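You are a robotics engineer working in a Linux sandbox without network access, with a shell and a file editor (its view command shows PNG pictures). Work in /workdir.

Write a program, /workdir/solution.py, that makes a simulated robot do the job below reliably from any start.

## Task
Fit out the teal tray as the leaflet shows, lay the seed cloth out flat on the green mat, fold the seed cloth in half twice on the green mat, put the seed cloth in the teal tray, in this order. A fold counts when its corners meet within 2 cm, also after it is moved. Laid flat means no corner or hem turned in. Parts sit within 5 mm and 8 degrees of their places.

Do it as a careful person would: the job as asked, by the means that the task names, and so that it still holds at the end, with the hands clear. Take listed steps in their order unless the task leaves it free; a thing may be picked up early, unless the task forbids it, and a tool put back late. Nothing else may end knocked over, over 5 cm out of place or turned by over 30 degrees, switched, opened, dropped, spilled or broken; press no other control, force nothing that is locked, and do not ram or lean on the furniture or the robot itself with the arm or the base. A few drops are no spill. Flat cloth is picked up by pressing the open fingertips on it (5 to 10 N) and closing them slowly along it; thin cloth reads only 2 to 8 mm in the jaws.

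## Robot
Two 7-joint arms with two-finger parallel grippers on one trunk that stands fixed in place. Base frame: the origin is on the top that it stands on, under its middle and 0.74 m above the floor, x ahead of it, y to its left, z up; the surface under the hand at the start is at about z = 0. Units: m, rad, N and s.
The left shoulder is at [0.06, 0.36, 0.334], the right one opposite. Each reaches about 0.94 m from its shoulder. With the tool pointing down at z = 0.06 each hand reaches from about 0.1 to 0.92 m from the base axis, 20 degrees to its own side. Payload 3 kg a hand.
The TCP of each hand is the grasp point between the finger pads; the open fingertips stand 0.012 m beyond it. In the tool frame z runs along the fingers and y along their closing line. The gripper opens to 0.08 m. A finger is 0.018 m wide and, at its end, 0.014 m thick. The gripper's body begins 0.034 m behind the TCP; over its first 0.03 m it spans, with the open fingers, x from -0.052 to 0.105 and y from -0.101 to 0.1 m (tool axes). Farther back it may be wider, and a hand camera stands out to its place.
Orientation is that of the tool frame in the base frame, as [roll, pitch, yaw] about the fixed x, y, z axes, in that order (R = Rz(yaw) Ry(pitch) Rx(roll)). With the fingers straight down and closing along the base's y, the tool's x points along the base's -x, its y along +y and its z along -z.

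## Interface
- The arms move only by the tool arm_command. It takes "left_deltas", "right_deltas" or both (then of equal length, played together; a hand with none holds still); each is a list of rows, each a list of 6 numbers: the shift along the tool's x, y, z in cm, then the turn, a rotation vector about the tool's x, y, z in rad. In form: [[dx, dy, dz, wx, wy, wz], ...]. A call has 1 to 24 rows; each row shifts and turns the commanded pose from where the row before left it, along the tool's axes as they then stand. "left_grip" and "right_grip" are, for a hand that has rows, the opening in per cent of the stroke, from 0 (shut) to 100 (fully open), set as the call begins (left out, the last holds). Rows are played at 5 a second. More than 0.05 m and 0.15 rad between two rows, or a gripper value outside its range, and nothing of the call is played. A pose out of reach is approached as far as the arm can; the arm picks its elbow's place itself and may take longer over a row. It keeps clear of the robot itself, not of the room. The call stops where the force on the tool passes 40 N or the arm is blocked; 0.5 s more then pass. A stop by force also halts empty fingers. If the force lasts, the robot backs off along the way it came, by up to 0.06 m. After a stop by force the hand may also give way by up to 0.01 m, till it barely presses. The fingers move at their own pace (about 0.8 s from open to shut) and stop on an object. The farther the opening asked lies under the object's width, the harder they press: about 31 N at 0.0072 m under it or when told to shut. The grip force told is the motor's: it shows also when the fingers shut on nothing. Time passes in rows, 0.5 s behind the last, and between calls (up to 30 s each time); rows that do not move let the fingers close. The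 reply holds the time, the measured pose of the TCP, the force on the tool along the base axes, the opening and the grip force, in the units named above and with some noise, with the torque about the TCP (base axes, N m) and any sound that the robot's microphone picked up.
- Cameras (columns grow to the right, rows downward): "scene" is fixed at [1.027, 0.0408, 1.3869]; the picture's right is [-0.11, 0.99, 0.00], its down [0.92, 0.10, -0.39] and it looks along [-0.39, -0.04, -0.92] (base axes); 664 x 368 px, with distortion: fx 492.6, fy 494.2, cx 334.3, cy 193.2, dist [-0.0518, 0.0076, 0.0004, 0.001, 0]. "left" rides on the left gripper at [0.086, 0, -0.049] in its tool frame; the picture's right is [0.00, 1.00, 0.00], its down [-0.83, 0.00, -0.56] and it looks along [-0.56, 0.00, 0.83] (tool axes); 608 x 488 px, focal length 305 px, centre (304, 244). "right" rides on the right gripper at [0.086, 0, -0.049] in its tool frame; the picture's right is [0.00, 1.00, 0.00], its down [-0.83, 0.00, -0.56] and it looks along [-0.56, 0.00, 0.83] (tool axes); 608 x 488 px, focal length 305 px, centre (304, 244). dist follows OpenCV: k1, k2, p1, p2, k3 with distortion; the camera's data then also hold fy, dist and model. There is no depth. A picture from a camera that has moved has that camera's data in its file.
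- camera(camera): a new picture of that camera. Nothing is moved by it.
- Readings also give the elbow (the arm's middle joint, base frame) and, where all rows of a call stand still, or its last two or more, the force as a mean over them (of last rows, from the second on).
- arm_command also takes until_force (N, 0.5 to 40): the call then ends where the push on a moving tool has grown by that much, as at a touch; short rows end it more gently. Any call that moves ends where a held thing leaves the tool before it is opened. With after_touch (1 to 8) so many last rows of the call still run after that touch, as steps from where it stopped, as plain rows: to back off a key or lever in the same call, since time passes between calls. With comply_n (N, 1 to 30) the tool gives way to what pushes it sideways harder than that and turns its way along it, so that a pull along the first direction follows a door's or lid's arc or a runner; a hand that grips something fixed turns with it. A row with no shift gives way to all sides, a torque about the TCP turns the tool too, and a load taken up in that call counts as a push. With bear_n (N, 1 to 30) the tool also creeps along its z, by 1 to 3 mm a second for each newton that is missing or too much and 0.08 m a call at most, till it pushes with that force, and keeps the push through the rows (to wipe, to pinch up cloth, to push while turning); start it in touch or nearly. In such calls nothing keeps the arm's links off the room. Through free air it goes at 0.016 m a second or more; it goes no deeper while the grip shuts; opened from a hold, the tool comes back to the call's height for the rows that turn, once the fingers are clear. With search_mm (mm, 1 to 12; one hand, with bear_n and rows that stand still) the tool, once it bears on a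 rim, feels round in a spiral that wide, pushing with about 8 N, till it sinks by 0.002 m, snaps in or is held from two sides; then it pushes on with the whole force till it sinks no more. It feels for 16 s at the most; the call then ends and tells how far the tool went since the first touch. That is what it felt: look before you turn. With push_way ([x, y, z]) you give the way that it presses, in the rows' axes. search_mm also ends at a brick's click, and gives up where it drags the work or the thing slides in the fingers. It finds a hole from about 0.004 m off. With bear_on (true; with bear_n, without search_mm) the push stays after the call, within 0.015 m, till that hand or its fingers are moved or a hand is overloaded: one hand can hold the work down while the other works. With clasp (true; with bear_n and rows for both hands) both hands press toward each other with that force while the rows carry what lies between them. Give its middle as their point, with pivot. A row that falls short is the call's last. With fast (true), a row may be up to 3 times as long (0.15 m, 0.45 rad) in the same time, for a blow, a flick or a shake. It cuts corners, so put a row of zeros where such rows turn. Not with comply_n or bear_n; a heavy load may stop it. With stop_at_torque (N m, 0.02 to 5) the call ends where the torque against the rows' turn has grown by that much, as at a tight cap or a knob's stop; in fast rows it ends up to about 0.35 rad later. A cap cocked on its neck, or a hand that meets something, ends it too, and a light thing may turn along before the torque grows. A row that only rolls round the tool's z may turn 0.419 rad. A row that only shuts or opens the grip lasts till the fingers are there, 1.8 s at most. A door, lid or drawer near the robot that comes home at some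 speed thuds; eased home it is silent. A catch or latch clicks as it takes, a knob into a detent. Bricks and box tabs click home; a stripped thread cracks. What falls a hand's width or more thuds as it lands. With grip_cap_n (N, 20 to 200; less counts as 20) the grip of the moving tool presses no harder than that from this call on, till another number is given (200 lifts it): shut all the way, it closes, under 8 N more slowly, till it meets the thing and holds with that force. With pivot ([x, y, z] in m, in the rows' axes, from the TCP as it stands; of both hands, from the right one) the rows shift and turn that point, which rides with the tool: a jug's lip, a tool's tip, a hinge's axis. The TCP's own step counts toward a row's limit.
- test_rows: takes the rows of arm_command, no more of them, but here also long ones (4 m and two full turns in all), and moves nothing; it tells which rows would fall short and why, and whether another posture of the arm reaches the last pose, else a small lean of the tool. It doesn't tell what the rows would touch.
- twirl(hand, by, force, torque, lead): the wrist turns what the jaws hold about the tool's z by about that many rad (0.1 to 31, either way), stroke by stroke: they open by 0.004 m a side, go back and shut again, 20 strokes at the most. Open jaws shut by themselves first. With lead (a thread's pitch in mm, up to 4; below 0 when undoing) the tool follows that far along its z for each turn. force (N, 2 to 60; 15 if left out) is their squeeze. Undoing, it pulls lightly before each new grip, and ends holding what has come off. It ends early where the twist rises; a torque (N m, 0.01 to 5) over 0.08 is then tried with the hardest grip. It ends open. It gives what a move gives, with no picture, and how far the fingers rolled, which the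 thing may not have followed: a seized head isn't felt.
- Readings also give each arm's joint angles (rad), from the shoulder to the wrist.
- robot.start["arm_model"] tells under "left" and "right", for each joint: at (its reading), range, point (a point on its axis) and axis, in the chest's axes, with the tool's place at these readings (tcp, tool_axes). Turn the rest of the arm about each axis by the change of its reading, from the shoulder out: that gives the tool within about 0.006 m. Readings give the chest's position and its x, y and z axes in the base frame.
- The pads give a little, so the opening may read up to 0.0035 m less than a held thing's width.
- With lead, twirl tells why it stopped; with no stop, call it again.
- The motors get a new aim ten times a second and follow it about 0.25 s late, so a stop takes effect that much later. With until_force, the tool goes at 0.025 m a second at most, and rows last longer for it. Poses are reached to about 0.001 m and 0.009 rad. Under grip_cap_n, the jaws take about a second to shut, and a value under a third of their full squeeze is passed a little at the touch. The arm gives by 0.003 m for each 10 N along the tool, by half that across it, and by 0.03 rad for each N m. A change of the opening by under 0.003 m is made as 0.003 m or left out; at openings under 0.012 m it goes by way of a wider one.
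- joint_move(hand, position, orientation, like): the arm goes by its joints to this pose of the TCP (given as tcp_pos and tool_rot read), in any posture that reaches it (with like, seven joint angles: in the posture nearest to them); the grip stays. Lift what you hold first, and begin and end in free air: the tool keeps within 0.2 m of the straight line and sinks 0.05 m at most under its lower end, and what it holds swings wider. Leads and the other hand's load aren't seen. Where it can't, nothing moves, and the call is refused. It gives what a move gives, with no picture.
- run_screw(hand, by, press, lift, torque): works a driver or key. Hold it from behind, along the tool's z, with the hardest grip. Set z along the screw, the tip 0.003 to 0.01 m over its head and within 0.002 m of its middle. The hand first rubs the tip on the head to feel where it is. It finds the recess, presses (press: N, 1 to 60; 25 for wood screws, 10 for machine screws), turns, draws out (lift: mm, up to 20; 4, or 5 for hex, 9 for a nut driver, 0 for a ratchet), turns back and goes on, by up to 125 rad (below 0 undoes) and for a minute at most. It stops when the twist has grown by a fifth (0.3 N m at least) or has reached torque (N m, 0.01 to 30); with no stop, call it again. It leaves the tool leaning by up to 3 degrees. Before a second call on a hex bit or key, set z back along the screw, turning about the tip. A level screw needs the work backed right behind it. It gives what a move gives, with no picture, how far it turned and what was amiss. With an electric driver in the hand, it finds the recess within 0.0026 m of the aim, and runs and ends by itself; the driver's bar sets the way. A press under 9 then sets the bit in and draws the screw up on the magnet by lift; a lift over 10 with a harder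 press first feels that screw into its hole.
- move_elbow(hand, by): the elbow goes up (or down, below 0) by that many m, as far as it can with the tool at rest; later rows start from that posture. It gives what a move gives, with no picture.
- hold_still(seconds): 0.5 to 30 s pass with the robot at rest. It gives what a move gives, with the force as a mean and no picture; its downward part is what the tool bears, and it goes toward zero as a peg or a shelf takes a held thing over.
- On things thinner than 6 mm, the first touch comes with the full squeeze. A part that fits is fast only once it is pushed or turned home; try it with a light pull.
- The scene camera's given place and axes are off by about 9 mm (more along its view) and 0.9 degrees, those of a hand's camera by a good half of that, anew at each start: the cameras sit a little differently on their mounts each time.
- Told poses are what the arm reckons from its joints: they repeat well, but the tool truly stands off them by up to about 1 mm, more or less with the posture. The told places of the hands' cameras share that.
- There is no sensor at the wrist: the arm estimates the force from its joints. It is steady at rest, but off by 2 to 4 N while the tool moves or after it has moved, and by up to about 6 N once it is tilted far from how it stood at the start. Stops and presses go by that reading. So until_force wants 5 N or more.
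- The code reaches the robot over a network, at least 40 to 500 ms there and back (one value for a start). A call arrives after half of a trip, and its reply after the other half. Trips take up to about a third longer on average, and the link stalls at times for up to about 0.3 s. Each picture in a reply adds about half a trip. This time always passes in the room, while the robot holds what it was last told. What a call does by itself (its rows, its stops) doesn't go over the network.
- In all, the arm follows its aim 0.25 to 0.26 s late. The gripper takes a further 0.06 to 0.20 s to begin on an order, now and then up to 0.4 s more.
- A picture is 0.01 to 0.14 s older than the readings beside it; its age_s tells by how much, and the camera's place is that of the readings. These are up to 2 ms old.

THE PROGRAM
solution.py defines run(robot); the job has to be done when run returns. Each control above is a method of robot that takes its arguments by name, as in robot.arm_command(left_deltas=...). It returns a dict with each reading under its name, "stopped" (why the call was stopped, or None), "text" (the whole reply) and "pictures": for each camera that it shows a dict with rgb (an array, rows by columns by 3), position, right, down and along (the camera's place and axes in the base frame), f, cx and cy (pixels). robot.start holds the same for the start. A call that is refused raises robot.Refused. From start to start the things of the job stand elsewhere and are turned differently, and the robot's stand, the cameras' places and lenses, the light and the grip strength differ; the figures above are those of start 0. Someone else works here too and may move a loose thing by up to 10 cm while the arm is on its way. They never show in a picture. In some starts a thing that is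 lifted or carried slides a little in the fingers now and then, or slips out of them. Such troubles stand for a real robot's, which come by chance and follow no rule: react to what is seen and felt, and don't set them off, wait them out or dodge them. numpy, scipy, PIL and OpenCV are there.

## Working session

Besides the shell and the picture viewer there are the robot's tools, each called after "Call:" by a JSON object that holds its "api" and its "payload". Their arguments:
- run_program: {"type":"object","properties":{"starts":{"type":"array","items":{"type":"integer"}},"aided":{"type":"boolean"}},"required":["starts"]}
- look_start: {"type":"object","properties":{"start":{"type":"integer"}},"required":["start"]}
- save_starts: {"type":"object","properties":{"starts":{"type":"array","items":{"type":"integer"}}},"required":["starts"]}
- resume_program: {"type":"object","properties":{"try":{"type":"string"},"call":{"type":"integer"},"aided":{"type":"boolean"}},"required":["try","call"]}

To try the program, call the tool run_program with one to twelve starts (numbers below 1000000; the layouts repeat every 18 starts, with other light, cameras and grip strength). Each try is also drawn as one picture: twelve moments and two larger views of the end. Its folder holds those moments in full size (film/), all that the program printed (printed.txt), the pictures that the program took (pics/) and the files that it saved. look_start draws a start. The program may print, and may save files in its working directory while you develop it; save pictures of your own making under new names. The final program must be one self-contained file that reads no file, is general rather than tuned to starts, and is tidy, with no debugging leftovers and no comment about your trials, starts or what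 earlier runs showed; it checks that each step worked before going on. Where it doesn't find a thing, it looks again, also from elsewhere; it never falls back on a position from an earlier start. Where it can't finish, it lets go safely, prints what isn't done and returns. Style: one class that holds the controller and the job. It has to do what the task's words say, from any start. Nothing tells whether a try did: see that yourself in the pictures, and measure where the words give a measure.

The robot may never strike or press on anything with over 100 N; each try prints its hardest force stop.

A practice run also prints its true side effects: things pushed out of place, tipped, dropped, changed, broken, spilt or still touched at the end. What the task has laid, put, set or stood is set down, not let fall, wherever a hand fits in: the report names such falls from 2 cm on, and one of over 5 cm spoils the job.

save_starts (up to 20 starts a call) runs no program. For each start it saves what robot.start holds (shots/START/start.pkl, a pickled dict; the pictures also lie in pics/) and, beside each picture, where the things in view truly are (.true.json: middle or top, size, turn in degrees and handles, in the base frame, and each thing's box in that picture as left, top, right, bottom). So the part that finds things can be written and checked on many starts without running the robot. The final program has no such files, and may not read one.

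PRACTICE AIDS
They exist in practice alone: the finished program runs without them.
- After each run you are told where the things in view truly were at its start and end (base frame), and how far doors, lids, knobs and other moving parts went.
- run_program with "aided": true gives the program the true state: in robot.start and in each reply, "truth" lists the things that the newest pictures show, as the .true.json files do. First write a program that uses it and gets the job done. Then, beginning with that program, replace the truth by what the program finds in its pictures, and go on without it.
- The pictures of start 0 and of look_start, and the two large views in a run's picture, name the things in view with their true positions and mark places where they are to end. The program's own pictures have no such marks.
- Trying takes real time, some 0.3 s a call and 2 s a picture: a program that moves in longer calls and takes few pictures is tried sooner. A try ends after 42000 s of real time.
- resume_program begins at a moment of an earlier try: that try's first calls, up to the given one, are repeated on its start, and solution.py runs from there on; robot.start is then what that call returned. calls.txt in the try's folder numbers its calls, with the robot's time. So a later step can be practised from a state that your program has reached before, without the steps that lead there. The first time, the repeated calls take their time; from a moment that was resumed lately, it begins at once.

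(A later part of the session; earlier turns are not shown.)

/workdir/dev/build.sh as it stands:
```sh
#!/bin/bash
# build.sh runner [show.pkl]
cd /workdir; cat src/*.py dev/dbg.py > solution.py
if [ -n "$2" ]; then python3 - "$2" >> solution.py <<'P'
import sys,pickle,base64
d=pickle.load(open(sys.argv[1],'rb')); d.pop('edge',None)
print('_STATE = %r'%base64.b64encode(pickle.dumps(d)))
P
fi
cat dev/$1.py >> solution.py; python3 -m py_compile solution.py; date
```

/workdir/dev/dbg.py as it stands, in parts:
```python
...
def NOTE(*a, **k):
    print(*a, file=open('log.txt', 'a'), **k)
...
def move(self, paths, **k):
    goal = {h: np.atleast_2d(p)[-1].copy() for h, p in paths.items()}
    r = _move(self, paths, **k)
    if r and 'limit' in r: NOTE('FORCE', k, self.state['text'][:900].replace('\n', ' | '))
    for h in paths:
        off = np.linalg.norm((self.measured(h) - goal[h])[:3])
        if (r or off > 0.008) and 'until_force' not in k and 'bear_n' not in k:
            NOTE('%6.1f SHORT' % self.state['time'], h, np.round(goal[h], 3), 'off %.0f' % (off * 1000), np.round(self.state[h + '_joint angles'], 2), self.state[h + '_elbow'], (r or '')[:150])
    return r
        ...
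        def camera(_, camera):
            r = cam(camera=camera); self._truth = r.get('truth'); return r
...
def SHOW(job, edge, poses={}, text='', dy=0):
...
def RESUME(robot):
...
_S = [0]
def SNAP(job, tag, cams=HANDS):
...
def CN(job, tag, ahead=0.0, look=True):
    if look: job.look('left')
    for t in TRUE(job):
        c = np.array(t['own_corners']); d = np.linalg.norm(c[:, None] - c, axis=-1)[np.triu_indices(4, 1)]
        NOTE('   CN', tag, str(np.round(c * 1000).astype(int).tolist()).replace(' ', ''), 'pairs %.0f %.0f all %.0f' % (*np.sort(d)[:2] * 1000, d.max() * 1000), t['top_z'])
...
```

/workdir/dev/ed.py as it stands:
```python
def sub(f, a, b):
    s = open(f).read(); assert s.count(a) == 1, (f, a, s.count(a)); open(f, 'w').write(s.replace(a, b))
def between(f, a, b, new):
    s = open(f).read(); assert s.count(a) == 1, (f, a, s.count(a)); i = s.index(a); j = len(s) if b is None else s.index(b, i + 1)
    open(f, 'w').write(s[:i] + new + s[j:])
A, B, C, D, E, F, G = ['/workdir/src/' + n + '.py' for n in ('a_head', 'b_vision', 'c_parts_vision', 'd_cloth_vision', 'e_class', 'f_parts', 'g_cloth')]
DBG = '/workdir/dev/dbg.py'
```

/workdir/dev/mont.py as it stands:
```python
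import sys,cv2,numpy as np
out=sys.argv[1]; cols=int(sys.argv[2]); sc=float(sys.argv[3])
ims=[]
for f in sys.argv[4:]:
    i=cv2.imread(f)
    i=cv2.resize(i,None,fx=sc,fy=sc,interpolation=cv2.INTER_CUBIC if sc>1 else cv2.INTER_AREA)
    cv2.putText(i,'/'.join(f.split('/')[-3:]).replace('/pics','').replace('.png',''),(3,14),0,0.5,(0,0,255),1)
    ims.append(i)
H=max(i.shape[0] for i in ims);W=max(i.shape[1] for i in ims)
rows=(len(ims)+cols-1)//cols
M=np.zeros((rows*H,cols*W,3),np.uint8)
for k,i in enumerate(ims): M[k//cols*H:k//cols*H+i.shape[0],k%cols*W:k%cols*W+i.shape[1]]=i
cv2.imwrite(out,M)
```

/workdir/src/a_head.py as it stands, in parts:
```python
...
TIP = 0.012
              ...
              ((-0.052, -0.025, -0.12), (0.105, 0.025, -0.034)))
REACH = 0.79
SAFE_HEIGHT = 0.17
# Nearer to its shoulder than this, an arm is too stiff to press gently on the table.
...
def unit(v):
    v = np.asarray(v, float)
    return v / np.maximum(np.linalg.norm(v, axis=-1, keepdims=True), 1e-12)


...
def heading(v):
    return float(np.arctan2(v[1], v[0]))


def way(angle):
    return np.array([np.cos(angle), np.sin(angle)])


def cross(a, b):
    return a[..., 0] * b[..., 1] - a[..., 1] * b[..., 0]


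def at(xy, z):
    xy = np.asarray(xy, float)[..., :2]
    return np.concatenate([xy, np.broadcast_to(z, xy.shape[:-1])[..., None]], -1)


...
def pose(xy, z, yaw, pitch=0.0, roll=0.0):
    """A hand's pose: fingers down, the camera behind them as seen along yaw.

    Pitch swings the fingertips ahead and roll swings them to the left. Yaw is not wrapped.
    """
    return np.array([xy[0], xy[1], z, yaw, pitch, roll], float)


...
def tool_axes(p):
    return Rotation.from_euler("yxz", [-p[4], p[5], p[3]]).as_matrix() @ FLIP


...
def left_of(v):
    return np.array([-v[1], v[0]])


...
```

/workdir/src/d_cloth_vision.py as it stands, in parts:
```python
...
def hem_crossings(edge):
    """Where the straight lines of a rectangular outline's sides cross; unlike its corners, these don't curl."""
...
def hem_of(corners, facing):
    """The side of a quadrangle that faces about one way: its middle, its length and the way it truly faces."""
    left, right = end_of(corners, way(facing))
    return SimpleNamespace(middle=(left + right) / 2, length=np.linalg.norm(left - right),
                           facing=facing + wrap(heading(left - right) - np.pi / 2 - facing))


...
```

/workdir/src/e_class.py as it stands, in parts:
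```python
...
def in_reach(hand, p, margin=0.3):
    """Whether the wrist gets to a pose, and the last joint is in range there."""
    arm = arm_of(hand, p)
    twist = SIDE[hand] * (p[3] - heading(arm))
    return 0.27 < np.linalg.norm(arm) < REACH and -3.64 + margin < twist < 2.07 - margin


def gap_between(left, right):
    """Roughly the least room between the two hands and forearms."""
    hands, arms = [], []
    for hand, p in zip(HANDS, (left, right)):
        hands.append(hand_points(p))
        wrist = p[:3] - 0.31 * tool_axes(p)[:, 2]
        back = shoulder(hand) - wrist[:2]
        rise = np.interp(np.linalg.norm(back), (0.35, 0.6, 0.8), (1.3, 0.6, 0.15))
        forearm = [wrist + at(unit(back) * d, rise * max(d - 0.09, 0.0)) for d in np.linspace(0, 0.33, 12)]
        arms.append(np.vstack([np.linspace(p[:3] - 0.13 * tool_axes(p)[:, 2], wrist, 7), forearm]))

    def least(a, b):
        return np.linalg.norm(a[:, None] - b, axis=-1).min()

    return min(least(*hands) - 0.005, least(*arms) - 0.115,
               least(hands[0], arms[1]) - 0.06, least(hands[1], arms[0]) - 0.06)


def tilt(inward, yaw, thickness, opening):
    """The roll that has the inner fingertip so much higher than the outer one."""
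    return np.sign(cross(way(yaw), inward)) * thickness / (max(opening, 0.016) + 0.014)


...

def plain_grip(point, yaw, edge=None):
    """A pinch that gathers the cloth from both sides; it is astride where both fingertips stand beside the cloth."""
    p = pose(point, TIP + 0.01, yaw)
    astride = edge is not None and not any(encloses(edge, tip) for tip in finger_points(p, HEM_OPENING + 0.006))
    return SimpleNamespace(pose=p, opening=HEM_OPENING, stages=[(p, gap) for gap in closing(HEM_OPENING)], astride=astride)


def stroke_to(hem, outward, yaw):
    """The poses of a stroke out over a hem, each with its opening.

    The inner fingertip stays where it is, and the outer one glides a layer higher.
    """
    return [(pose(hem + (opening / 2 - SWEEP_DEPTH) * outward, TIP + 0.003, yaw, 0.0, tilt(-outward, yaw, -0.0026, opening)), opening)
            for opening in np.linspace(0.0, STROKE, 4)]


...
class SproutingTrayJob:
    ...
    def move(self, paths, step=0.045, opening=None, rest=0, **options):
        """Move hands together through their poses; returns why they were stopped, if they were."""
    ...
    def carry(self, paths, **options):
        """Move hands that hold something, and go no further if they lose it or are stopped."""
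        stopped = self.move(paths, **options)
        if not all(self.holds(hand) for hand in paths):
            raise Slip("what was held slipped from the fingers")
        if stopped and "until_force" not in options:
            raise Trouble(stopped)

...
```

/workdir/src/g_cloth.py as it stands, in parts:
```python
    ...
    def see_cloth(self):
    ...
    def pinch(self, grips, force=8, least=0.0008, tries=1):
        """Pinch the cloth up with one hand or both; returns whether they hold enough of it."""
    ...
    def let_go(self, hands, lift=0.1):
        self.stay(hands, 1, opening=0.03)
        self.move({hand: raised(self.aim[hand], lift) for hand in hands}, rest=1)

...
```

View /workdir/v/a.png

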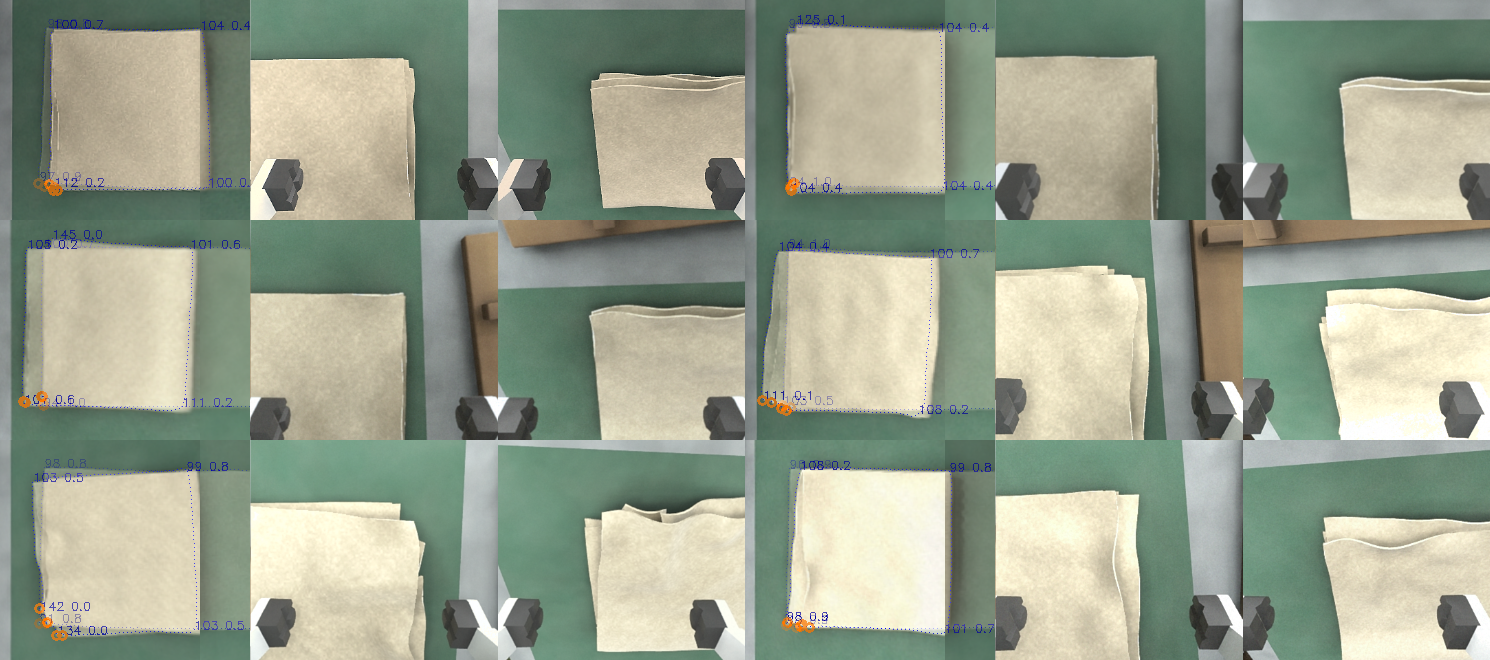

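```bash
cd /workdir && grep -l "pinched2" runs/*/log.txt; for f in $(grep -l "pinched2" runs/*/log.txt | tail -3); do echo $f; cut -c1-170 $f | grep -v "snap\|shape" | tail -16; done; grep -n "" runs/055_start9/calls.txt | sed -n '1,3p'; grep -E "CN FOLDED" -B3 -A6 runs/055_start9/log.txt | cut -c1-120 | head -12
```

```text
runs/046_start3/log.txt
runs/047_start3/log.txt
runs/048_start3/log.txt
runs/049_start3/log.txt
runs/050_start3/log.txt
runs/048_start3/log.txt
 111.2 pressed   l [535   8  14] F[-2  2  6] w60.1 g0 | r [ 463 -373  301] F[1 1 0] w79.8 g0 |  rt9
 113.8 pinch     l [536   7  16] F[-1  1 11] w9.4 g28 | r [ 463 -373  301] F[1 1 0] w79.8 g0 |  rt18
 114.8 lifted    l [534   8  25] F[ 0  1 -2] w3.4 g11 | r [ 463 -373  301] F[1 0 1] w79.8 g0 |  rt21
   CN pinched2 [[468,149,4],[465,132,6],[448,-118,8],[461,-125,6]] pairs 15 17 all 274 0.038
   CN mid [[469,115,3],[465,93,6],[437,-72,8],[450,-82,6]] pairs 17 23 all 198 0.1
   CN up2 [[469,21,18],[469,40,49],[477,-44,44],[471,-4,20]] pairs 25 36 all 85 0.188
   CN half [[465,57,1],[460,73,1],[431,17,7],[477,28,1]] pairs 17 31 all 63 0.118
   CN laid [[459,61,1],[452,74,1],[426,43,14],[470,33,1]] pairs 15 30 all 47 0.037
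   unwind left [-0.09 -0.14  0.57  2.13  0.03  1.15 -1.11] [ 0.37 -0.12  0.12  2.14 -0.03  1.14 -1.07] [-0. -0. -0. -2.  1.  2.]
   corners [[459, 61, 1], [452, 74, 1], [425, 43, 13], [470, 33, 1]] sides [30. 15. 43. 48.] 0.25 0.037
show 1  area 0.24 open 0.25
   CN FOLDED [[459,61,1],[452,74,1],[425,43,13],[470,33,1]] pairs 15 30 all 48 0.037
runs/049_start3/log.txt
 112.6 pressed   l [598   8  16] F[2 2 5] w43.9 g0 | r [470   7  17] F[ 0 -1  4] w43.9 g0 |  rt12
 118.6 pinch     l [598   7  16] F[1 2 8] w4.7 g7 | r [471   7  17] F[ 1 -3  9] w2.6 g28 |  rt32
 119.7 lifted    l [597   8  26] F[ 0  2 -1] w4.7 g7 | r [470   6  28] F[ 0 -2  1] w2.6 g28 |  rt36
   CN pinched2 [[463,151,3],[461,143,4],[456,-133,9],[461,-130,6]] pairs 7 8 all 284 0.033
   CN mid [[465,117,4],[463,110,6],[455,-99,8],[461,-96,5]] pairs 7 8 all 216 0.094
   CN up2 [[484,-59,7],[462,-47,34],[457,-105,30],[482,-95,12]] pairs 32 36 all 58 0.183
   CN half [[477,-67,1],[456,-9,1],[454,-67,6],[478,-72,4]] pairs 6 24 all 67 0.114
   CN laid [[484,-56,1],[454,-2,1],[457,-40,5],[485,-57,9]] pairs 8 32 all 64 0.035
   unwind right [-0.43 -0.16  0.9   2.11  0.1   1.15 -1.15] [ 0.47 -0.1   0.05  2.12 -0.04  1.15 -1.03] [-1.  0.  0. -2.  1. -4.]
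   corners [[484, -58, 1], [454, -3, 1], [456, -43, 5], [485, -59, 8]] sides [ 7. 63. 40. 33.] 0.27 0.031
show 1  area 0.27 open 0.27
   CN FOLDED [[484,-58,1],[454,-3,1],[456,-43,5],[485,-59,8]] pairs 7 32 all 64 0.031
runs/050_start3/log.txt
 112.6 pressed   l [598   8  16] F[3 2 5] w69.9 g0 | r [476   6  17] F[-1 -1  5] w69.9 g0 |  rt12
 118.7 pinch     l [598   8  16] F[1 1 8] w4.2 g28 | r [477   7  17] F[ 1 -3  8] w4.9 g5 |  rt34
 119.7 lifted    l [596   9  26] F[ 1  2 -1] w3.9 g28 | r [476   7  28] F[ 0 -2  1] w4.7 g4 |  rt38
   CN pinched2 [[469,141,3],[466,131,5],[458,-119,9],[463,-115,5]] pairs 8 11 all 260 0.044
   CN mid [[469,102,3],[465,93,5],[457,-79,8],[462,-76,4]] pairs 7 10 all 181 0.106
   CN up2 [[481,-87,9],[467,-77,27],[457,-116,29],[466,-107,27]] pairs 13 25 all 43 0.182
   CN half [[476,-69,1],[466,-37,1],[457,-71,7],[463,-66,5]] pairs 8 14 all 36 0.126
   CN laid [[478,-39,1],[466,-12,1],[457,-26,11],[462,-25,8]] pairs 6 15 all 30 0.041
   unwind right [-0.42 -0.18  0.9   2.12  0.1   1.15 -1.14] [ 0.44 -0.1   0.08  2.12 -0.04  1.15 -1.03] [-0. -0.  0. -3.  1.  2.]
   corners [[478, -40, 1], [466, -12, 1], [458, -26, 11], [463, -25, 8]] sides [22. 30. 19.  6.] 0.27 0.019
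show 1  area 0.26 open 0.27
   CN FOLDED [[478,-40,1],[466,-12,1],[458,-26,11],[463,-25,8]] pairs 6 15 all 30 0.019
1:1 1.4 s arm_command
2:2 1.5 s camera
3:3 1.6 s camera
   CN up [[761,-152,-44],[749,159,-37],[783,167,-41],[770,-147,-42]] pairs 10 35 all 320 0.113
   CN laid [[613,-156,6],[615,162,1],[616,167,9],[616,-148,5]] pairs 9 9 all 323 0.025
   unwind right [-0.13 -0.13  0.63  2.12  0.04  1.16 -1.1 ] [ 0.47 -0.11  0.05  2.12 -0.04  1.15 -1.04] [-0. -0.  0. -0.
   CN FOLDED [[613,-156,6],[615,162,1],[616,166,9],[616,-148,5]] pairs 9 9 all 322 0.011
   box [162. 320.] 0.974
   shape [158. 311. 155. 318.] [ 89. 100. 104. 103.] [1. 2. 0. 0.]
   corners [[613, -156, 6], [615, 162, 1], [616, 166, 9], [616, -148, 5]] sides [  9. 318.   9. 314.] 0.52 0.011
show 9 fold area 0.52 open 0.52
 672.6 pressed   l [548 149  13] F[0 0 4] w43.8 g0 | r [ 460 -376  301] F[ 1  0 -1] w80.0 g0 |  rt1016
 678.7 pinch     l [548 128  14] F[0 3 8] w3.5 g9 | r [ 460 -376  300] F[ 1  0 -1] w80.0 g0 |  rt1032
```

```bash
cd /workdir && for s in 5 7 10 12; do grep -E "^   tray" runs/055_start$s/log.txt | tail -1; grep " stowed " runs/055_start$s/log.txt | grep -v CN | cut -c1-60; done; ls runs/055_start5/pics | tail -22 | head -8; python3 dev/mont.py v/a.png 4 0.66 $(ls runs/055_start5/pics/*left.png | tail -8 | sed -n '1p;2p;4p;6p'); echo; grep -B4 -A3 -E "could not get|SHORT" runs/055_start10/log.txt | cut -c1-230 | head -30
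```

```text
   tray [514.1 224.4] -6.9 ([0.516, 0.225, 0.016], 83.0)
 730.8 stowed    l [525 250  38] F[-1 -1 -1] w3.2 g42 | r [ 
   snap 2 stowed [[590, 119, 10], [592, 125, 18], [586, 119,
   tray [514.9 232.3] -2.1 ([0.515, 0.232, 0.016], 88.0)
 835.3 stowed    l [525 257  41] F[-1 -4  4] w5.1 g34 | r [ 
   snap 2 stowed [[600, 134, 34], [600, 133, 32], [593, 132,
   tray [540.7 379.6] -2.3 ([0.541, 0.379, 0.016], 88.0)
1136.4 stowed    l [551 403  40] F[-1 -9 10] w3.5 g28 | r [ 
   snap 2 stowed [[622, 287, 17], [621, 294, 20], [618, 278,
   tray [541.7 226.3] -11.5 ([0.543, 0.226, 0.016], 79.0)
 774.5 stowed    l [556 249  38] F[-1 -5  0] w3.2 g24 | r [ 
   snap 2 stowed [[585, 116, 33], [607, 118, 23], [605, 113,
486_left.json
486_left.png
487_left.json
487_left.png
489_left.json
489_left.png
491_left.json
491_left.png

     lath [ 325. -301.   10.] [ 78.   1. -23.] None
     lath [ 498. -380.   11.] [ 0.  0. 27.] None
   unwind left [ 0.07 -0.17 -0.56  2.11 -0.1   1.18 -0.75] [-0.46 -0.15 -0.06  2.12 -0.01  1.17 -0.82] [ 1. -1.  0. -4.  4.  4.]
   unwind right [-0.55 -1.    0.97  3.01  0.9   1.08 -1.79] [ 0.46 -0.88 -0.36  3.03 -0.32  0.96 -0.94] [ -0.  -9.  42. -19.  24. -15.]
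 210.8 SHORT right [ 0.325 -0.301  0.119  1.356 -0.01   0.   ] off 117 [ 0.5  -0.88 -0.43  3.04 -0.41  0.97 -0.88] [-0.095, -0.4841, 0.5941] stopped in row 2 (right hand): the arm was blocked (forearm on something outside); the co
TROUBLE the right hand could not get to its place
 221.3 round board [ 0.529 -0.259  0.004  0.003] rt236
   tray [539.7 382.6] -0.3 ([0.54, 0.382, 0.016], 90.0)
     lath [539. 461.   9.] [-0. -1.  5.] 0.078
```

View /workdir/v/a.png

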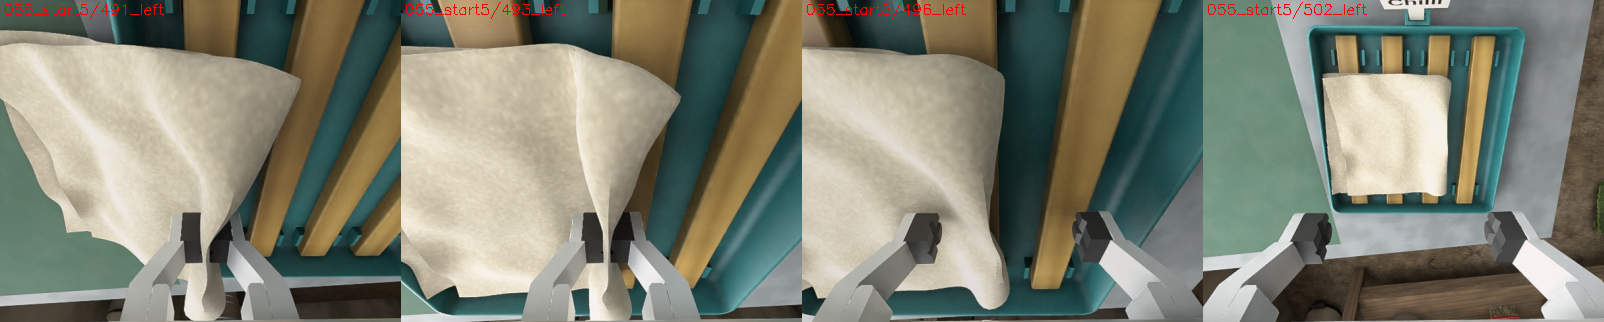

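```bash
cd /workdir && tail -8 runs/055_start13/log.txt | cut -c1-250; echo; tail -9 runs/055_start3/log.txt | cut -c1-220; python3 dev/mont.py v/a.png 8 0.4 runs/055_start1/show_*.png runs/055_start13/show_02.png; grep -E "lifted|stretched|slip" runs/055_start1/log.txt | awk '$1>400' | sed 's/F\[[^]]*\]//g' | cut -c1-90 | tail -24
```

```text
 451.1 SHORT left [ 6.000e-01  3.200e-02  2.900e-02 -2.795e+00  0.000e+00  2.000e-03] off 15 [ 0.16  0.81  0.39  1.83 -0.5   0.6  -1.93] [0.333, 0.2841, 0.4971] stopped in row 1 (left hand): the arm was blocked (forearm on the other arm); the command
 451.1 SHORT right [ 0.44  -0.035  0.032  1.187  0.     0.005] off 14 [ 0.67  0.5   0.03  2.35 -0.04  0.29 -0.46] [0.235, -0.219, 0.5711] stopped in row 1 (left hand): the arm was blocked (forearm on the other arm); the commanded pose is now the meas
 451.1 lifted    l [600  32  15] F[1 0 4] w2.6 g26 | r [439 -35  18] F[ 0 -1  4] w3.0 g10 | stopped in row 1 (left hand): the arm was blocked (forearm on the other arm); the commanded pose is now the me rt537
 452.2 SHORT left [ 0.54   0.091  0.38  -1.604  0.     0.   ] off 347 [ 0.14  0.74  0.42  1.86 -0.48  0.63 -1.92] [0.3228, 0.29, 0.5151] stopped in row 3 (left hand): the arm was blocked (arm near the other arm); the commanded pose is now the measure
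 452.2 SHORT right [ 0.54  -0.083  0.38   2.126  0.     0.   ] off 355 [ 0.65  0.44  0.04  2.37 -0.04  0.33 -0.47] [0.223, -0.231, 0.586] stopped in row 3 (left hand): the arm was blocked (arm near the other arm); the commanded pose is now the measur
 453.0 SHORT right [ 0.441 -0.037  0.17   1.203  0.002  0.005] off 109 [ 0.65  0.39  0.05  2.38 -0.04  0.37 -0.47] [0.2141, -0.2391, 0.5959] 
 454.8 SHORT right [ 0.5   -0.496  0.38   0.3    0.     0.   ] off 291 [ 0.37 -0.2  -0.13  2.63 -0.04  0.71 -0.5 ] [0.0819, -0.3631, 0.66] stopped in row 7 (right hand): the held thing left the tool; the commanded pose is now the measured one
 465.0 lowered   l [530  84  19] F[1 0 3] w2.3 g39 | stopped in row 1 (left hand): the force on the tool changed by as much as was asked; the commanded pose now li rt581

     lath [562. 350.  10.] [-12.  -1.   6.] 0.026
     lath [552. 299.  10.] [-12.  -1.  -1.] -0.026
     lath [542. 247.  10.] [-12.  -1.  -1.] -0.078
   label by left 0.0
   label [ 392.6 -252.    74.  -184.1    0.    -0. ] 1.0 [([0.393, -0.252, 0.049], 79.0, 2)]
   label [ 392.2 -251.6   74.  -183.1   -0.    -0. ] 1.0 [([0.393, -0.252, 0.049], 79.0, 2)]
 390.2 lowered   l [ 393 -252   77] F[0 2 2] w79.6 g0 |  rt400
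 392.0 shut      l [ 394 -252   77] F[0 2 2] w55.9 g28 |  rt402
 395.4 SHORT left [ 0.568  0.322  0.201 -0.212 -0.25   0.   ] off 503 [ 0.64  0.59  0.31  1.67 -0.18  0.93  0.82] [0.239, 0.196, 0.5532] stopped in row 7 (left hand): the held thing left the tool; the commanded pose is n
 508.5 lifted    l [510  80  82]  w23.2 g21 |  rt482
 611.1 lifted    l [504 -54  30]  w2.3 g21 | r [ 460 -376  300]  w79.4 g0 |  rt615
 647.6 lifted    l [523  46  30]  w3.4 g21 | r [ 430 -128   26]  w3.4 g5 |  rt703
 652.2 stretched l [541 112 379]  w3.4 g21 | r [ 540 -101  380]  w3.4 g5 | stopped in row 
 686.5 lifted    l [472 112  29]  w0.0 g17 | r [594 -94  26]  w2.7 g21 |  rt797
 712.7 lifted    l [408  95  28]  w2.7 g7 | r [586 -95  25]  w2.7 g21 |  rt844
 720.4 stretched l [539 218 379]  w2.7 g6 | r [ 538 -210  381]  w2.7 g21 | stopped in row 
 758.6 lifted    l [457 181  28]  w2.7 g21 | r [634  -7  24]  w4.9 g21 |  rt958
 764.0 stretched l [540 141 380]  w2.7 g21 | r [ 540 -131  380]  w4.9 g21 | stopped in row
 798.6 lifted    l [460 385 300]  w79.8 g0 | r [ 659 -120   27]  w3.4 g6 |  rt1054
 835.5 lifted    l [559  20  29]  w2.7 g3 | r [ 565 -123   24]  w3.0 g7 |  rt1146
 841.7 stretched l [539  89 381]  w2.3 g3 | r [540 -80 380]  w3.0 g7 | stopped in row 2 (l
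 852.7 slip      l [404  87  17]  w0.0 g17 | r [405 -76  18]  w3.0 g7 | stopped in row 5 (
 893.1 lifted    l [460 384 300]  w80.2 g0 | r [ 623 -131   28]  w2.7 g21 |  rt1257
 930.7 lifted    l [420 130  26]  w4.9 g13 | r [624  13  25]  w3.0 g3 |  rt1330
 936.6 slip      l [541 165 381]  w4.6 g21 | r [ 541 -157  381]  w0.0 g16 | stopped in row
 976.4 lifted    l [584   0  27]  w1.9 g21 | r [ 460 -376  300]  w80.2 g0 |  rt1433
1013.4 lifted    l [678  -8  30]  w4.6 g3 | r [ 459 -376  300]  w80.2 g0 |  rt1492
1056.0 lifted    l [488  92  26]  w2.7 g21 | r [574 -40  24]  w2.7 g21 |  rt1570
1061.3 stretched l [538  94 380]  w2.7 g21 | r [538 -85 380]  w2.7 g21 | stopped in row 2 
1101.0 lifted    l [662  94  26]  w4.2 g4 | r [395  63  26]  w3.4 g5 |  rt1653
1106.6 stretched l [540 161 380]  w2.7 g20 | r [ 540 -150  382]  w3.4 g5 | stopped in row 
1141.0 lifted    l [615  66  25]  w2.3 g7 | r [ 558 -175   24]  w2.7 g21 |  rt1740
1145.4 stretched l [540 135 380]  w1.9 g7 | r [ 541 -128  381]  w2.7 g21 | stopped in row 
```

View /workdir/v/a.png

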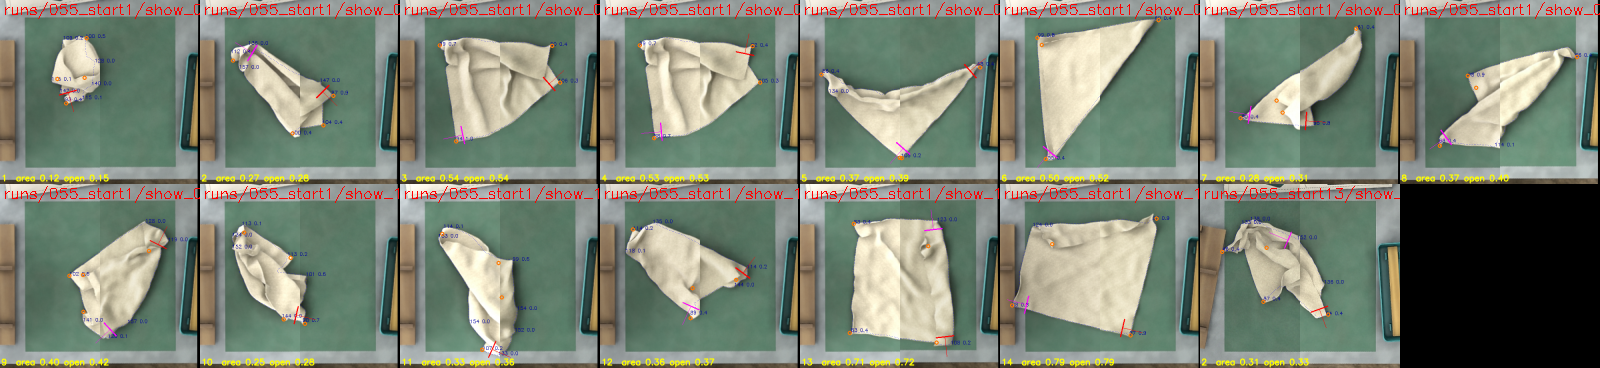

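```bash
cd /workdir && cat > /tmp/e.py <<'E'
import sys; sys.path.insert(0,'/workdir/dev')
from ed import *
sub(E,'return 0.27 < np.linalg.norm(arm) < REACH','return REACH[0] < np.linalg.norm(arm) < REACH[1]')
sub(A,'REACH = 0.79\n','# From the shoulder to the wrist: any nearer, and the elbow swings back to the wall.\nREACH = (0.35, 0.79)\n')
sub(E,'''        arms.append(np.vstack([np.linspace(p[:3] - 0.13 * tool_axes(p)[:, 2], wrist, 7), forearm]))''',
'''        housing = wrist + at(0.088 * unit(back) + 0.055 * left_of(unit(back)), 0.0)
        arms.append(np.vstack([np.linspace(p[:3] - 0.13 * tool_axes(p)[:, 2], wrist, 7), forearm, housing]))''')
sub(E,'tilt(-outward, yaw, -0.0026, opening)','tilt(outward, yaw, 0.0026, opening)')
sub(E,'''def tilt(inward, yaw, thickness, opening):
    """The roll that has the inner fingertip so much higher than the outer one."""
    return np.sign(cross(way(yaw), inward)) *''','''def tilt(side, yaw, thickness, opening):
    """The roll that has the fingertip on one side so much higher than the other."""
    return np.sign(cross(way(yaw), side)) *''')
sub(E,'def plain_grip(point, yaw, edge=None):','def plain_grip(point, yaw, edge=None, pitch=0.0):')
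sub(E,'p = pose(point, TIP + 0.01, yaw)','p = pose(point, TIP + 0.01, yaw, pitch)')
sub(DBG,"    if r and 'limit' in r:","    for h in paths:\n        if self.state[h + '_elbow'][0] < -0.035: NOTE('ELBOW', h, self.state[h + '_elbow'], np.round(goal[h], 2))\n    if r and 'limit' in r:")
E
python3 /tmp/e.py; grep -n "REACH" src/*.py; awk '$2>660 && $2<672' runs/055_start9/calls.txt | head -12
cat > dev/a1.py <<'E'

def run(robot):
    job = RESUME(robot)
    try:
        edge = job.see_cloth()
        c = hem_crossings(edge)
        sp, op = hem_of(c, np.pi), hem_of(c, 0.0); t = heading(op.middle - sp.middle); u = way(t)
        R, F = sp.middle + 0.012 * u, op.middle - 0.02 * u
        g = plain_grip(R, t, None, 0.0)
        ok = job.pinch({'left': g}); CN(job, 'pinched2')
        job.move({'right': [pose(F + 0.06 * u - 0.15 * left_of(u), 0.15, t + np.pi, 0.3), pose(F + 0.05 * u, 0.04, t + np.pi, 0.3)]})
        SNAP(job, 'pinched', ['right', 'left'])
        for z, p in ((0.05, 0.0), (0.05, 0.25), (0.08, 0.25), (0.08, 0.5), (0.12, 0.5)):
            job.carry({'left': pose(R, z, t, p)}, step=0.015, rest=2)
            SNAP(job, 'z%.2f p%.2f' % (z, p), ['right', 'left'])
    except Trouble as e:
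        NOTE('TROUBLE', e)
E
dev/build.sh a1 runs/055_start9/show_09.pkl
```

```text
src/a_head.py:24:REACH = (0.35, 0.79)
src/e_class.py:34:    return REACH[0] < np.linalg.norm(arm) < REACH[1] and -3.64 + margin < twist < 2.07 - margin
392 662.4 s arm_command
393 662.5 s camera
394 662.6 s camera
395 664.5 s joint_move
396 668.5 s arm_command
397 669.9 s arm_command
398 670.9 s arm_command
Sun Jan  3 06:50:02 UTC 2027
```

Call:
{"api": "resume_program", "payload": {"try": "055_start9", "call": 395, "aided": true}}

```text
start 9: the program ran to its end; ended at 698 s after 33 calls; force stops 0; side effects: seed cloth is still touched; picture: runs/056_start9/film.png
truly, at the start (base frame, m): teal tray middle [0.514, 0.329, 0.016], turned 95.0 degrees; bamboo lath middle [0.581, -0.47, 0.011], turned -138.0 degrees; bamboo lath middle [0.539, -0.342, 0.022], turned 90.0 degrees; bamboo lath middle [0.539, -0.288, 0.022], turned 90.0 degrees; bamboo lath middle [0.509, -0.213, 0.016], turned 76.0 degrees; white seed label middle [0.37, -0.286, 0.049], turned 90.0 degrees; seed cloth middle [0.452, -0.017, 0.021], its own corners [[0.558, -0.043, 0.018], [0.473, -0.025, 0.001], [0.359, -0.014, 0.001], [0.484, -0.042, 0.034]], 17% lying open; green mat top [0.51, 0.005, 0.0], turned 90.0 degrees; teal tray top [0.521, 0.33, 0.016], turned 95.0 degrees; parts board middle [0.509, -0.315, 0.014], turned 90.0 degrees; leaflet middle [0.163, -0.013, 0.133], turned 91.0 degrees
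truly, at the end (base frame, m): teal tray middle [0.514, 0.329, 0.016], turned 95.0 degrees; bamboo lath middle [0.528, 0.253, 0.01], turned -85.0 degrees; bamboo lath middle [0.524, 0.304, 0.01], turned 95.0 degrees; bamboo lath middle [0.518, 0.356, 0.01], turned 95.0 degrees; bamboo lath middle [0.511, 0.407, 0.01], turned 96.0 degrees; white seed label middle [0.399, 0.318, 0.053], turned 94.0 degrees; seed cloth middle [0.52, 0.006, 0.046], its own corners [[0.578, -0.083, 0.006], [0.574, 0.088, 0.001], [0.573, 0.091, 0.009], [0.582, -0.075, 0.005]], 24% lying open; green mat top [0.51, 0.005, 0.0], turned 90.0 degrees; teal tray top [0.521, 0.33, 0.016], turned 95.0 degrees; leaflet middle [0.163, -0.013, 0.133], turned 91.0 degrees; parts board middle [0.509, -0.315, 0.014], turned 90.0 degrees
```

```bash
cd /workdir && cat > dev/see.sh <<'E'
#!/bin/bash
cd /workdir; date; d=$(ls -d runs/* | tail -1); echo $d; grep -v -E '^   (corners|shape|unwind|box)|^show' $d/log.txt | sed 's/, /,/g' | cut -c1-150; python3 dev/mont.py v/a.png ${1:-3} ${2:-0.55} $d/snap_*.png
E
dev/see.sh 3 0.66
```

```text
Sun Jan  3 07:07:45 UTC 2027
runs/056_start9
 675.7 pressed   l [473   4  14] F[-1  0  5] w44.1 g0 | r [ 461 -375  300] F[ 1  0 -1] w80.0 g0 |  rt941
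 683.0 pinch     l [471   4  14] F[-2  0  8] w4.9 g10 | r [ 461 -375  300] F[ 1  0 -1] w80.0 g0 |  rt962
 684.7 lifted    l [470   4  27] F[0 0 0] w4.9 g10 | r [ 461 -375  300] F[ 1  0 -1] w80.0 g0 |  rt968
   CN pinched2 [[598,-152,6],[601,157,1],[600,161,9],[601,-145,5]] pairs 8 9 all 313 0.029
   snap 1 pinched [[598,-152,6],[601,157,1],[600,161,9],[601,-145,5]] 0.48 0.029
 690.8 SHORT left [ 0.471  0.004  0.05  -0.007  0.     0.   ] off 17 [ 0.48  0.55  0.2   2.2  -0.25  0.41  0.88] [0.2591,0.2371,0.5611] 
   snap 2 z0.05 p0.00 [[597,-151,7],[601,157,1],[600,161,9],[601,-144,5]] 0.48 0.036
   snap 3 z0.05 p0.25 [[593,-146,6],[596,150,1],[595,154,8],[596,-139,5]] 0.45 0.057
   snap 4 z0.08 p0.25 [[586,-131,6],[587,134,1],[586,138,9],[590,-124,5]] 0.39 0.087
   snap 5 z0.08 p0.50 [[586,-127,6],[585,131,1],[583,135,8],[590,-120,5]] 0.37 0.091
   snap 6 z0.12 p0.50 [[578,-83,6],[574,88,1],[573,91,9],[582,-75,5]] 0.24 0.131
```

View /workdir/v/a.png

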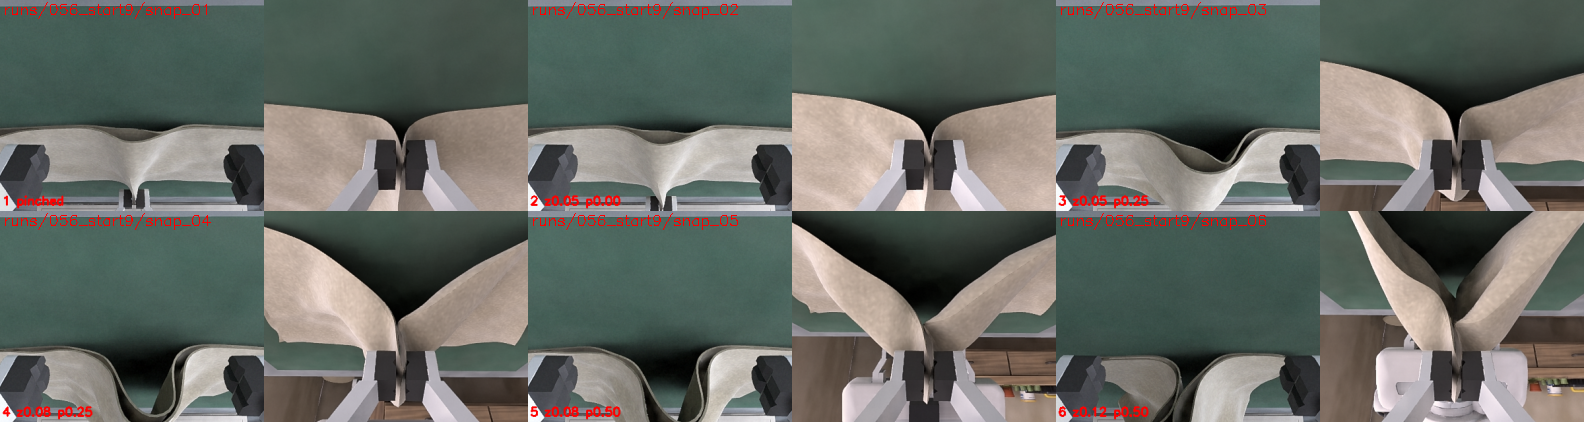

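```bash
cd /workdir && cat > dev/a1.py <<'E'

def FULL(job, tag, c):
    _S[0] += 1
    r = job.robot.camera(camera=c); job._truth = r.get('truth') or job._truth
    im = np.ascontiguousarray(np.array(r['pictures'][c]['rgb'])[::-1, ::-1, ::-1])
    cv2.putText(im, '%d %s' % (_S[0], tag), (3, 470), 0, 0.8, (0, 0, 255), 2)
    cv2.imwrite('snap_%02d.png' % _S[0], im); CN(job, tag, 0, False)

def run(robot):
    job = RESUME(robot)
    try:
        edge = job.see_cloth()
        c = hem_crossings(edge)
        sp, op = hem_of(c, np.pi), hem_of(c, 0.0); t = heading(op.middle - sp.middle); u = way(t)
        R, F = sp.middle + 0.012 * u, op.middle - 0.02 * u
        ok = job.pinch({'left': plain_grip(R, t, None, 0.0)}); CN(job, 'pinched2')
        m = job.mat[:2]; P = 0.25
        job.move({'right': pose(m + [0.02, -0.2], 0.2, np.pi / 2, 0.5)})
        for z, p in ((0.08, P), (0.13, P), (0.2, P), (0.2, 0.5)):
            job.carry({'left': pose(R, z, t, p)}, step=0.015, rest=2)
            FULL(job, 'z%.2f p%.2f' % (z, p), 'right')
        job.move({'right': pose(m + [0.15, -0.25], 0.15, np.pi / 2, 0.6)})
        L = lambda a, z, p: pose(m + [a, 0.07], z, -np.pi / 2, p)
        job.carry({'left': [L(0.1, 0.22, P), L(0.25, 0.2, P), L(0.25, 0.11, P)]}, step=0.02, rest=2); FULL(job, 'out', 'right')
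        job.carry({'left': [L(0.2, 0.075, P), L(0.12, 0.057, P)]}, step=0.015, rest=1); FULL(job, 'half', 'right')
        job.carry({'left': [L(0.02, 0.035, 0.1), L(-0.035, 0.022, 0.0)]}, step=0.015, rest=1); CN(job, 'laid')
        job.let_go(['left'])
        job.move({'right': pose(m + [0.05, -0.15], 0.08, np.pi / 2, 0.4)}); FULL(job, 'free', 'right')
        edge = job.see_cloth(); SHOW(job, edge); CN(job, 'FOLDED', 0, False); FULL(job, 'top', 'left')
    except Trouble as e:
        NOTE('TROUBLE', e)
E
sed -n '/^def FULL/,/^$/p' dev/a1.py >> dev/dbg.py; dev/build.sh a1 runs/055_start9/show_09.pkl
```

```text
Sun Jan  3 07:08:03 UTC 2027
```

Call:
{"api": "resume_program", "payload": {"try": "055_start9", "call": 395, "aided": true}}

```text
start 9: the program ran to its end; ended at 714 s after 40 calls; force stops 0; side effects: none; picture: runs/057_start9/film.png
truly, at the start (base frame, m): teal tray middle [0.514, 0.329, 0.016], turned 95.0 degrees; bamboo lath middle [0.581, -0.47, 0.011], turned -138.0 degrees; bamboo lath middle [0.539, -0.342, 0.022], turned 90.0 degrees; bamboo lath middle [0.539, -0.288, 0.022], turned 90.0 degrees; bamboo lath middle [0.509, -0.213, 0.016], turned 76.0 degrees; white seed label middle [0.37, -0.286, 0.049], turned 90.0 degrees; seed cloth middle [0.452, -0.017, 0.021], its own corners [[0.558, -0.043, 0.018], [0.473, -0.025, 0.001], [0.359, -0.014, 0.001], [0.484, -0.042, 0.034]], 17% lying open; green mat top [0.51, 0.005, 0.0], turned 90.0 degrees; teal tray top [0.521, 0.33, 0.016], turned 95.0 degrees; parts board middle [0.509, -0.315, 0.014], turned 90.0 degrees; leaflet middle [0.163, -0.013, 0.133], turned 91.0 degrees
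truly, at the end (base frame, m): teal tray middle [0.514, 0.329, 0.016], turned 95.0 degrees; bamboo lath middle [0.528, 0.253, 0.01], turned -85.0 degrees; bamboo lath middle [0.524, 0.304, 0.01], turned 95.0 degrees; bamboo lath middle [0.518, 0.356, 0.01], turned 95.0 degrees; bamboo lath middle [0.511, 0.407, 0.01], turned 96.0 degrees; white seed label middle [0.399, 0.318, 0.053], turned 94.0 degrees; seed cloth middle [0.564, 0.06, 0.012], its own corners [[0.596, 0.119, 0.001], [0.676, 0.084, 0.013], [0.66, 0.073, 0.003], [0.615, 0.013, 0.013]], 26% lying open; green mat top [0.51, 0.005, 0.0], turned 90.0 degrees; teal tray top [0.521, 0.33, 0.016], turned 95.0 degrees; parts board middle [0.509, -0.315, 0.014], turned 90.0 degrees; leaflet middle [0.163, -0.013, 0.133], turned 91.0 degrees
```

```bash
cd /workdir && dev/see.sh 4 0.6
```

```text
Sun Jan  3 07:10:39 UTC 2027
runs/057_start9
 675.0 pressed   l [472   4  14] F[-1  0  2] w44.1 g0 | r [ 460 -376  300] F[ 1  0 -1] w80.0 g0 |  rt12
 681.6 pinch     l [471   4  14] F[-2  0  8] w3.2 g6 | r [ 460 -376  300] F[ 1  0 -1] w80.0 g0 |  rt33
 682.5 lifted    l [471   4  25] F[-1  0  1] w2.9 g5 | r [ 460 -376  300] F[ 1  0 -1] w80.0 g0 |  rt36
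   CN pinched2 [[596,-153,6],[599,157,1],[598,161,9],[599,-146,5]] pairs 8 9 all 314 0.029
   CN z0.08 p0.25 [[577,-142,6],[581,142,1],[579,144,9],[581,-133,5]] pairs 8 10 all 286 0.086
   CN z0.13 p0.25 [[550,-98,6],[557,105,1],[554,104,10],[555,-89,4]] pairs 10 10 all 203 0.136
   CN z0.20 p0.25 [[501,-36,1],[497,42,1],[503,25,7],[524,-2,13]] pairs 19 35 all 78 0.206
   CN z0.20 p0.50 [[501,-37,1],[492,27,1],[510,11,13],[545,20,23]] pairs 27 37 all 75 0.212
   CN out [[693,97,12],[716,62,1],[763,29,-82],[737,18,-30]] pairs 43 58 all 135 0.117
   CN half [[699,102,1],[783,70,-63],[787,64,-39],[762,20,-3]] pairs 25 62 all 110 0.064
   CN laid [[595,119,1],[674,85,12],[658,74,3],[612,14,12]] pairs 21 76 all 107 0.043
   CN free [[596,119,1],[676,84,13],[660,73,3],[615,13,13]] pairs 22 76 all 108 0.043
   CN FOLDED [[596,119,1],[676,84,13],[660,73,3],[615,13,13]] pairs 22 76 all 108 0.043
   CN top [[596,119,1],[676,84,13],[660,73,3],[615,13,13]] pairs 22 76 all 108 0.043
```

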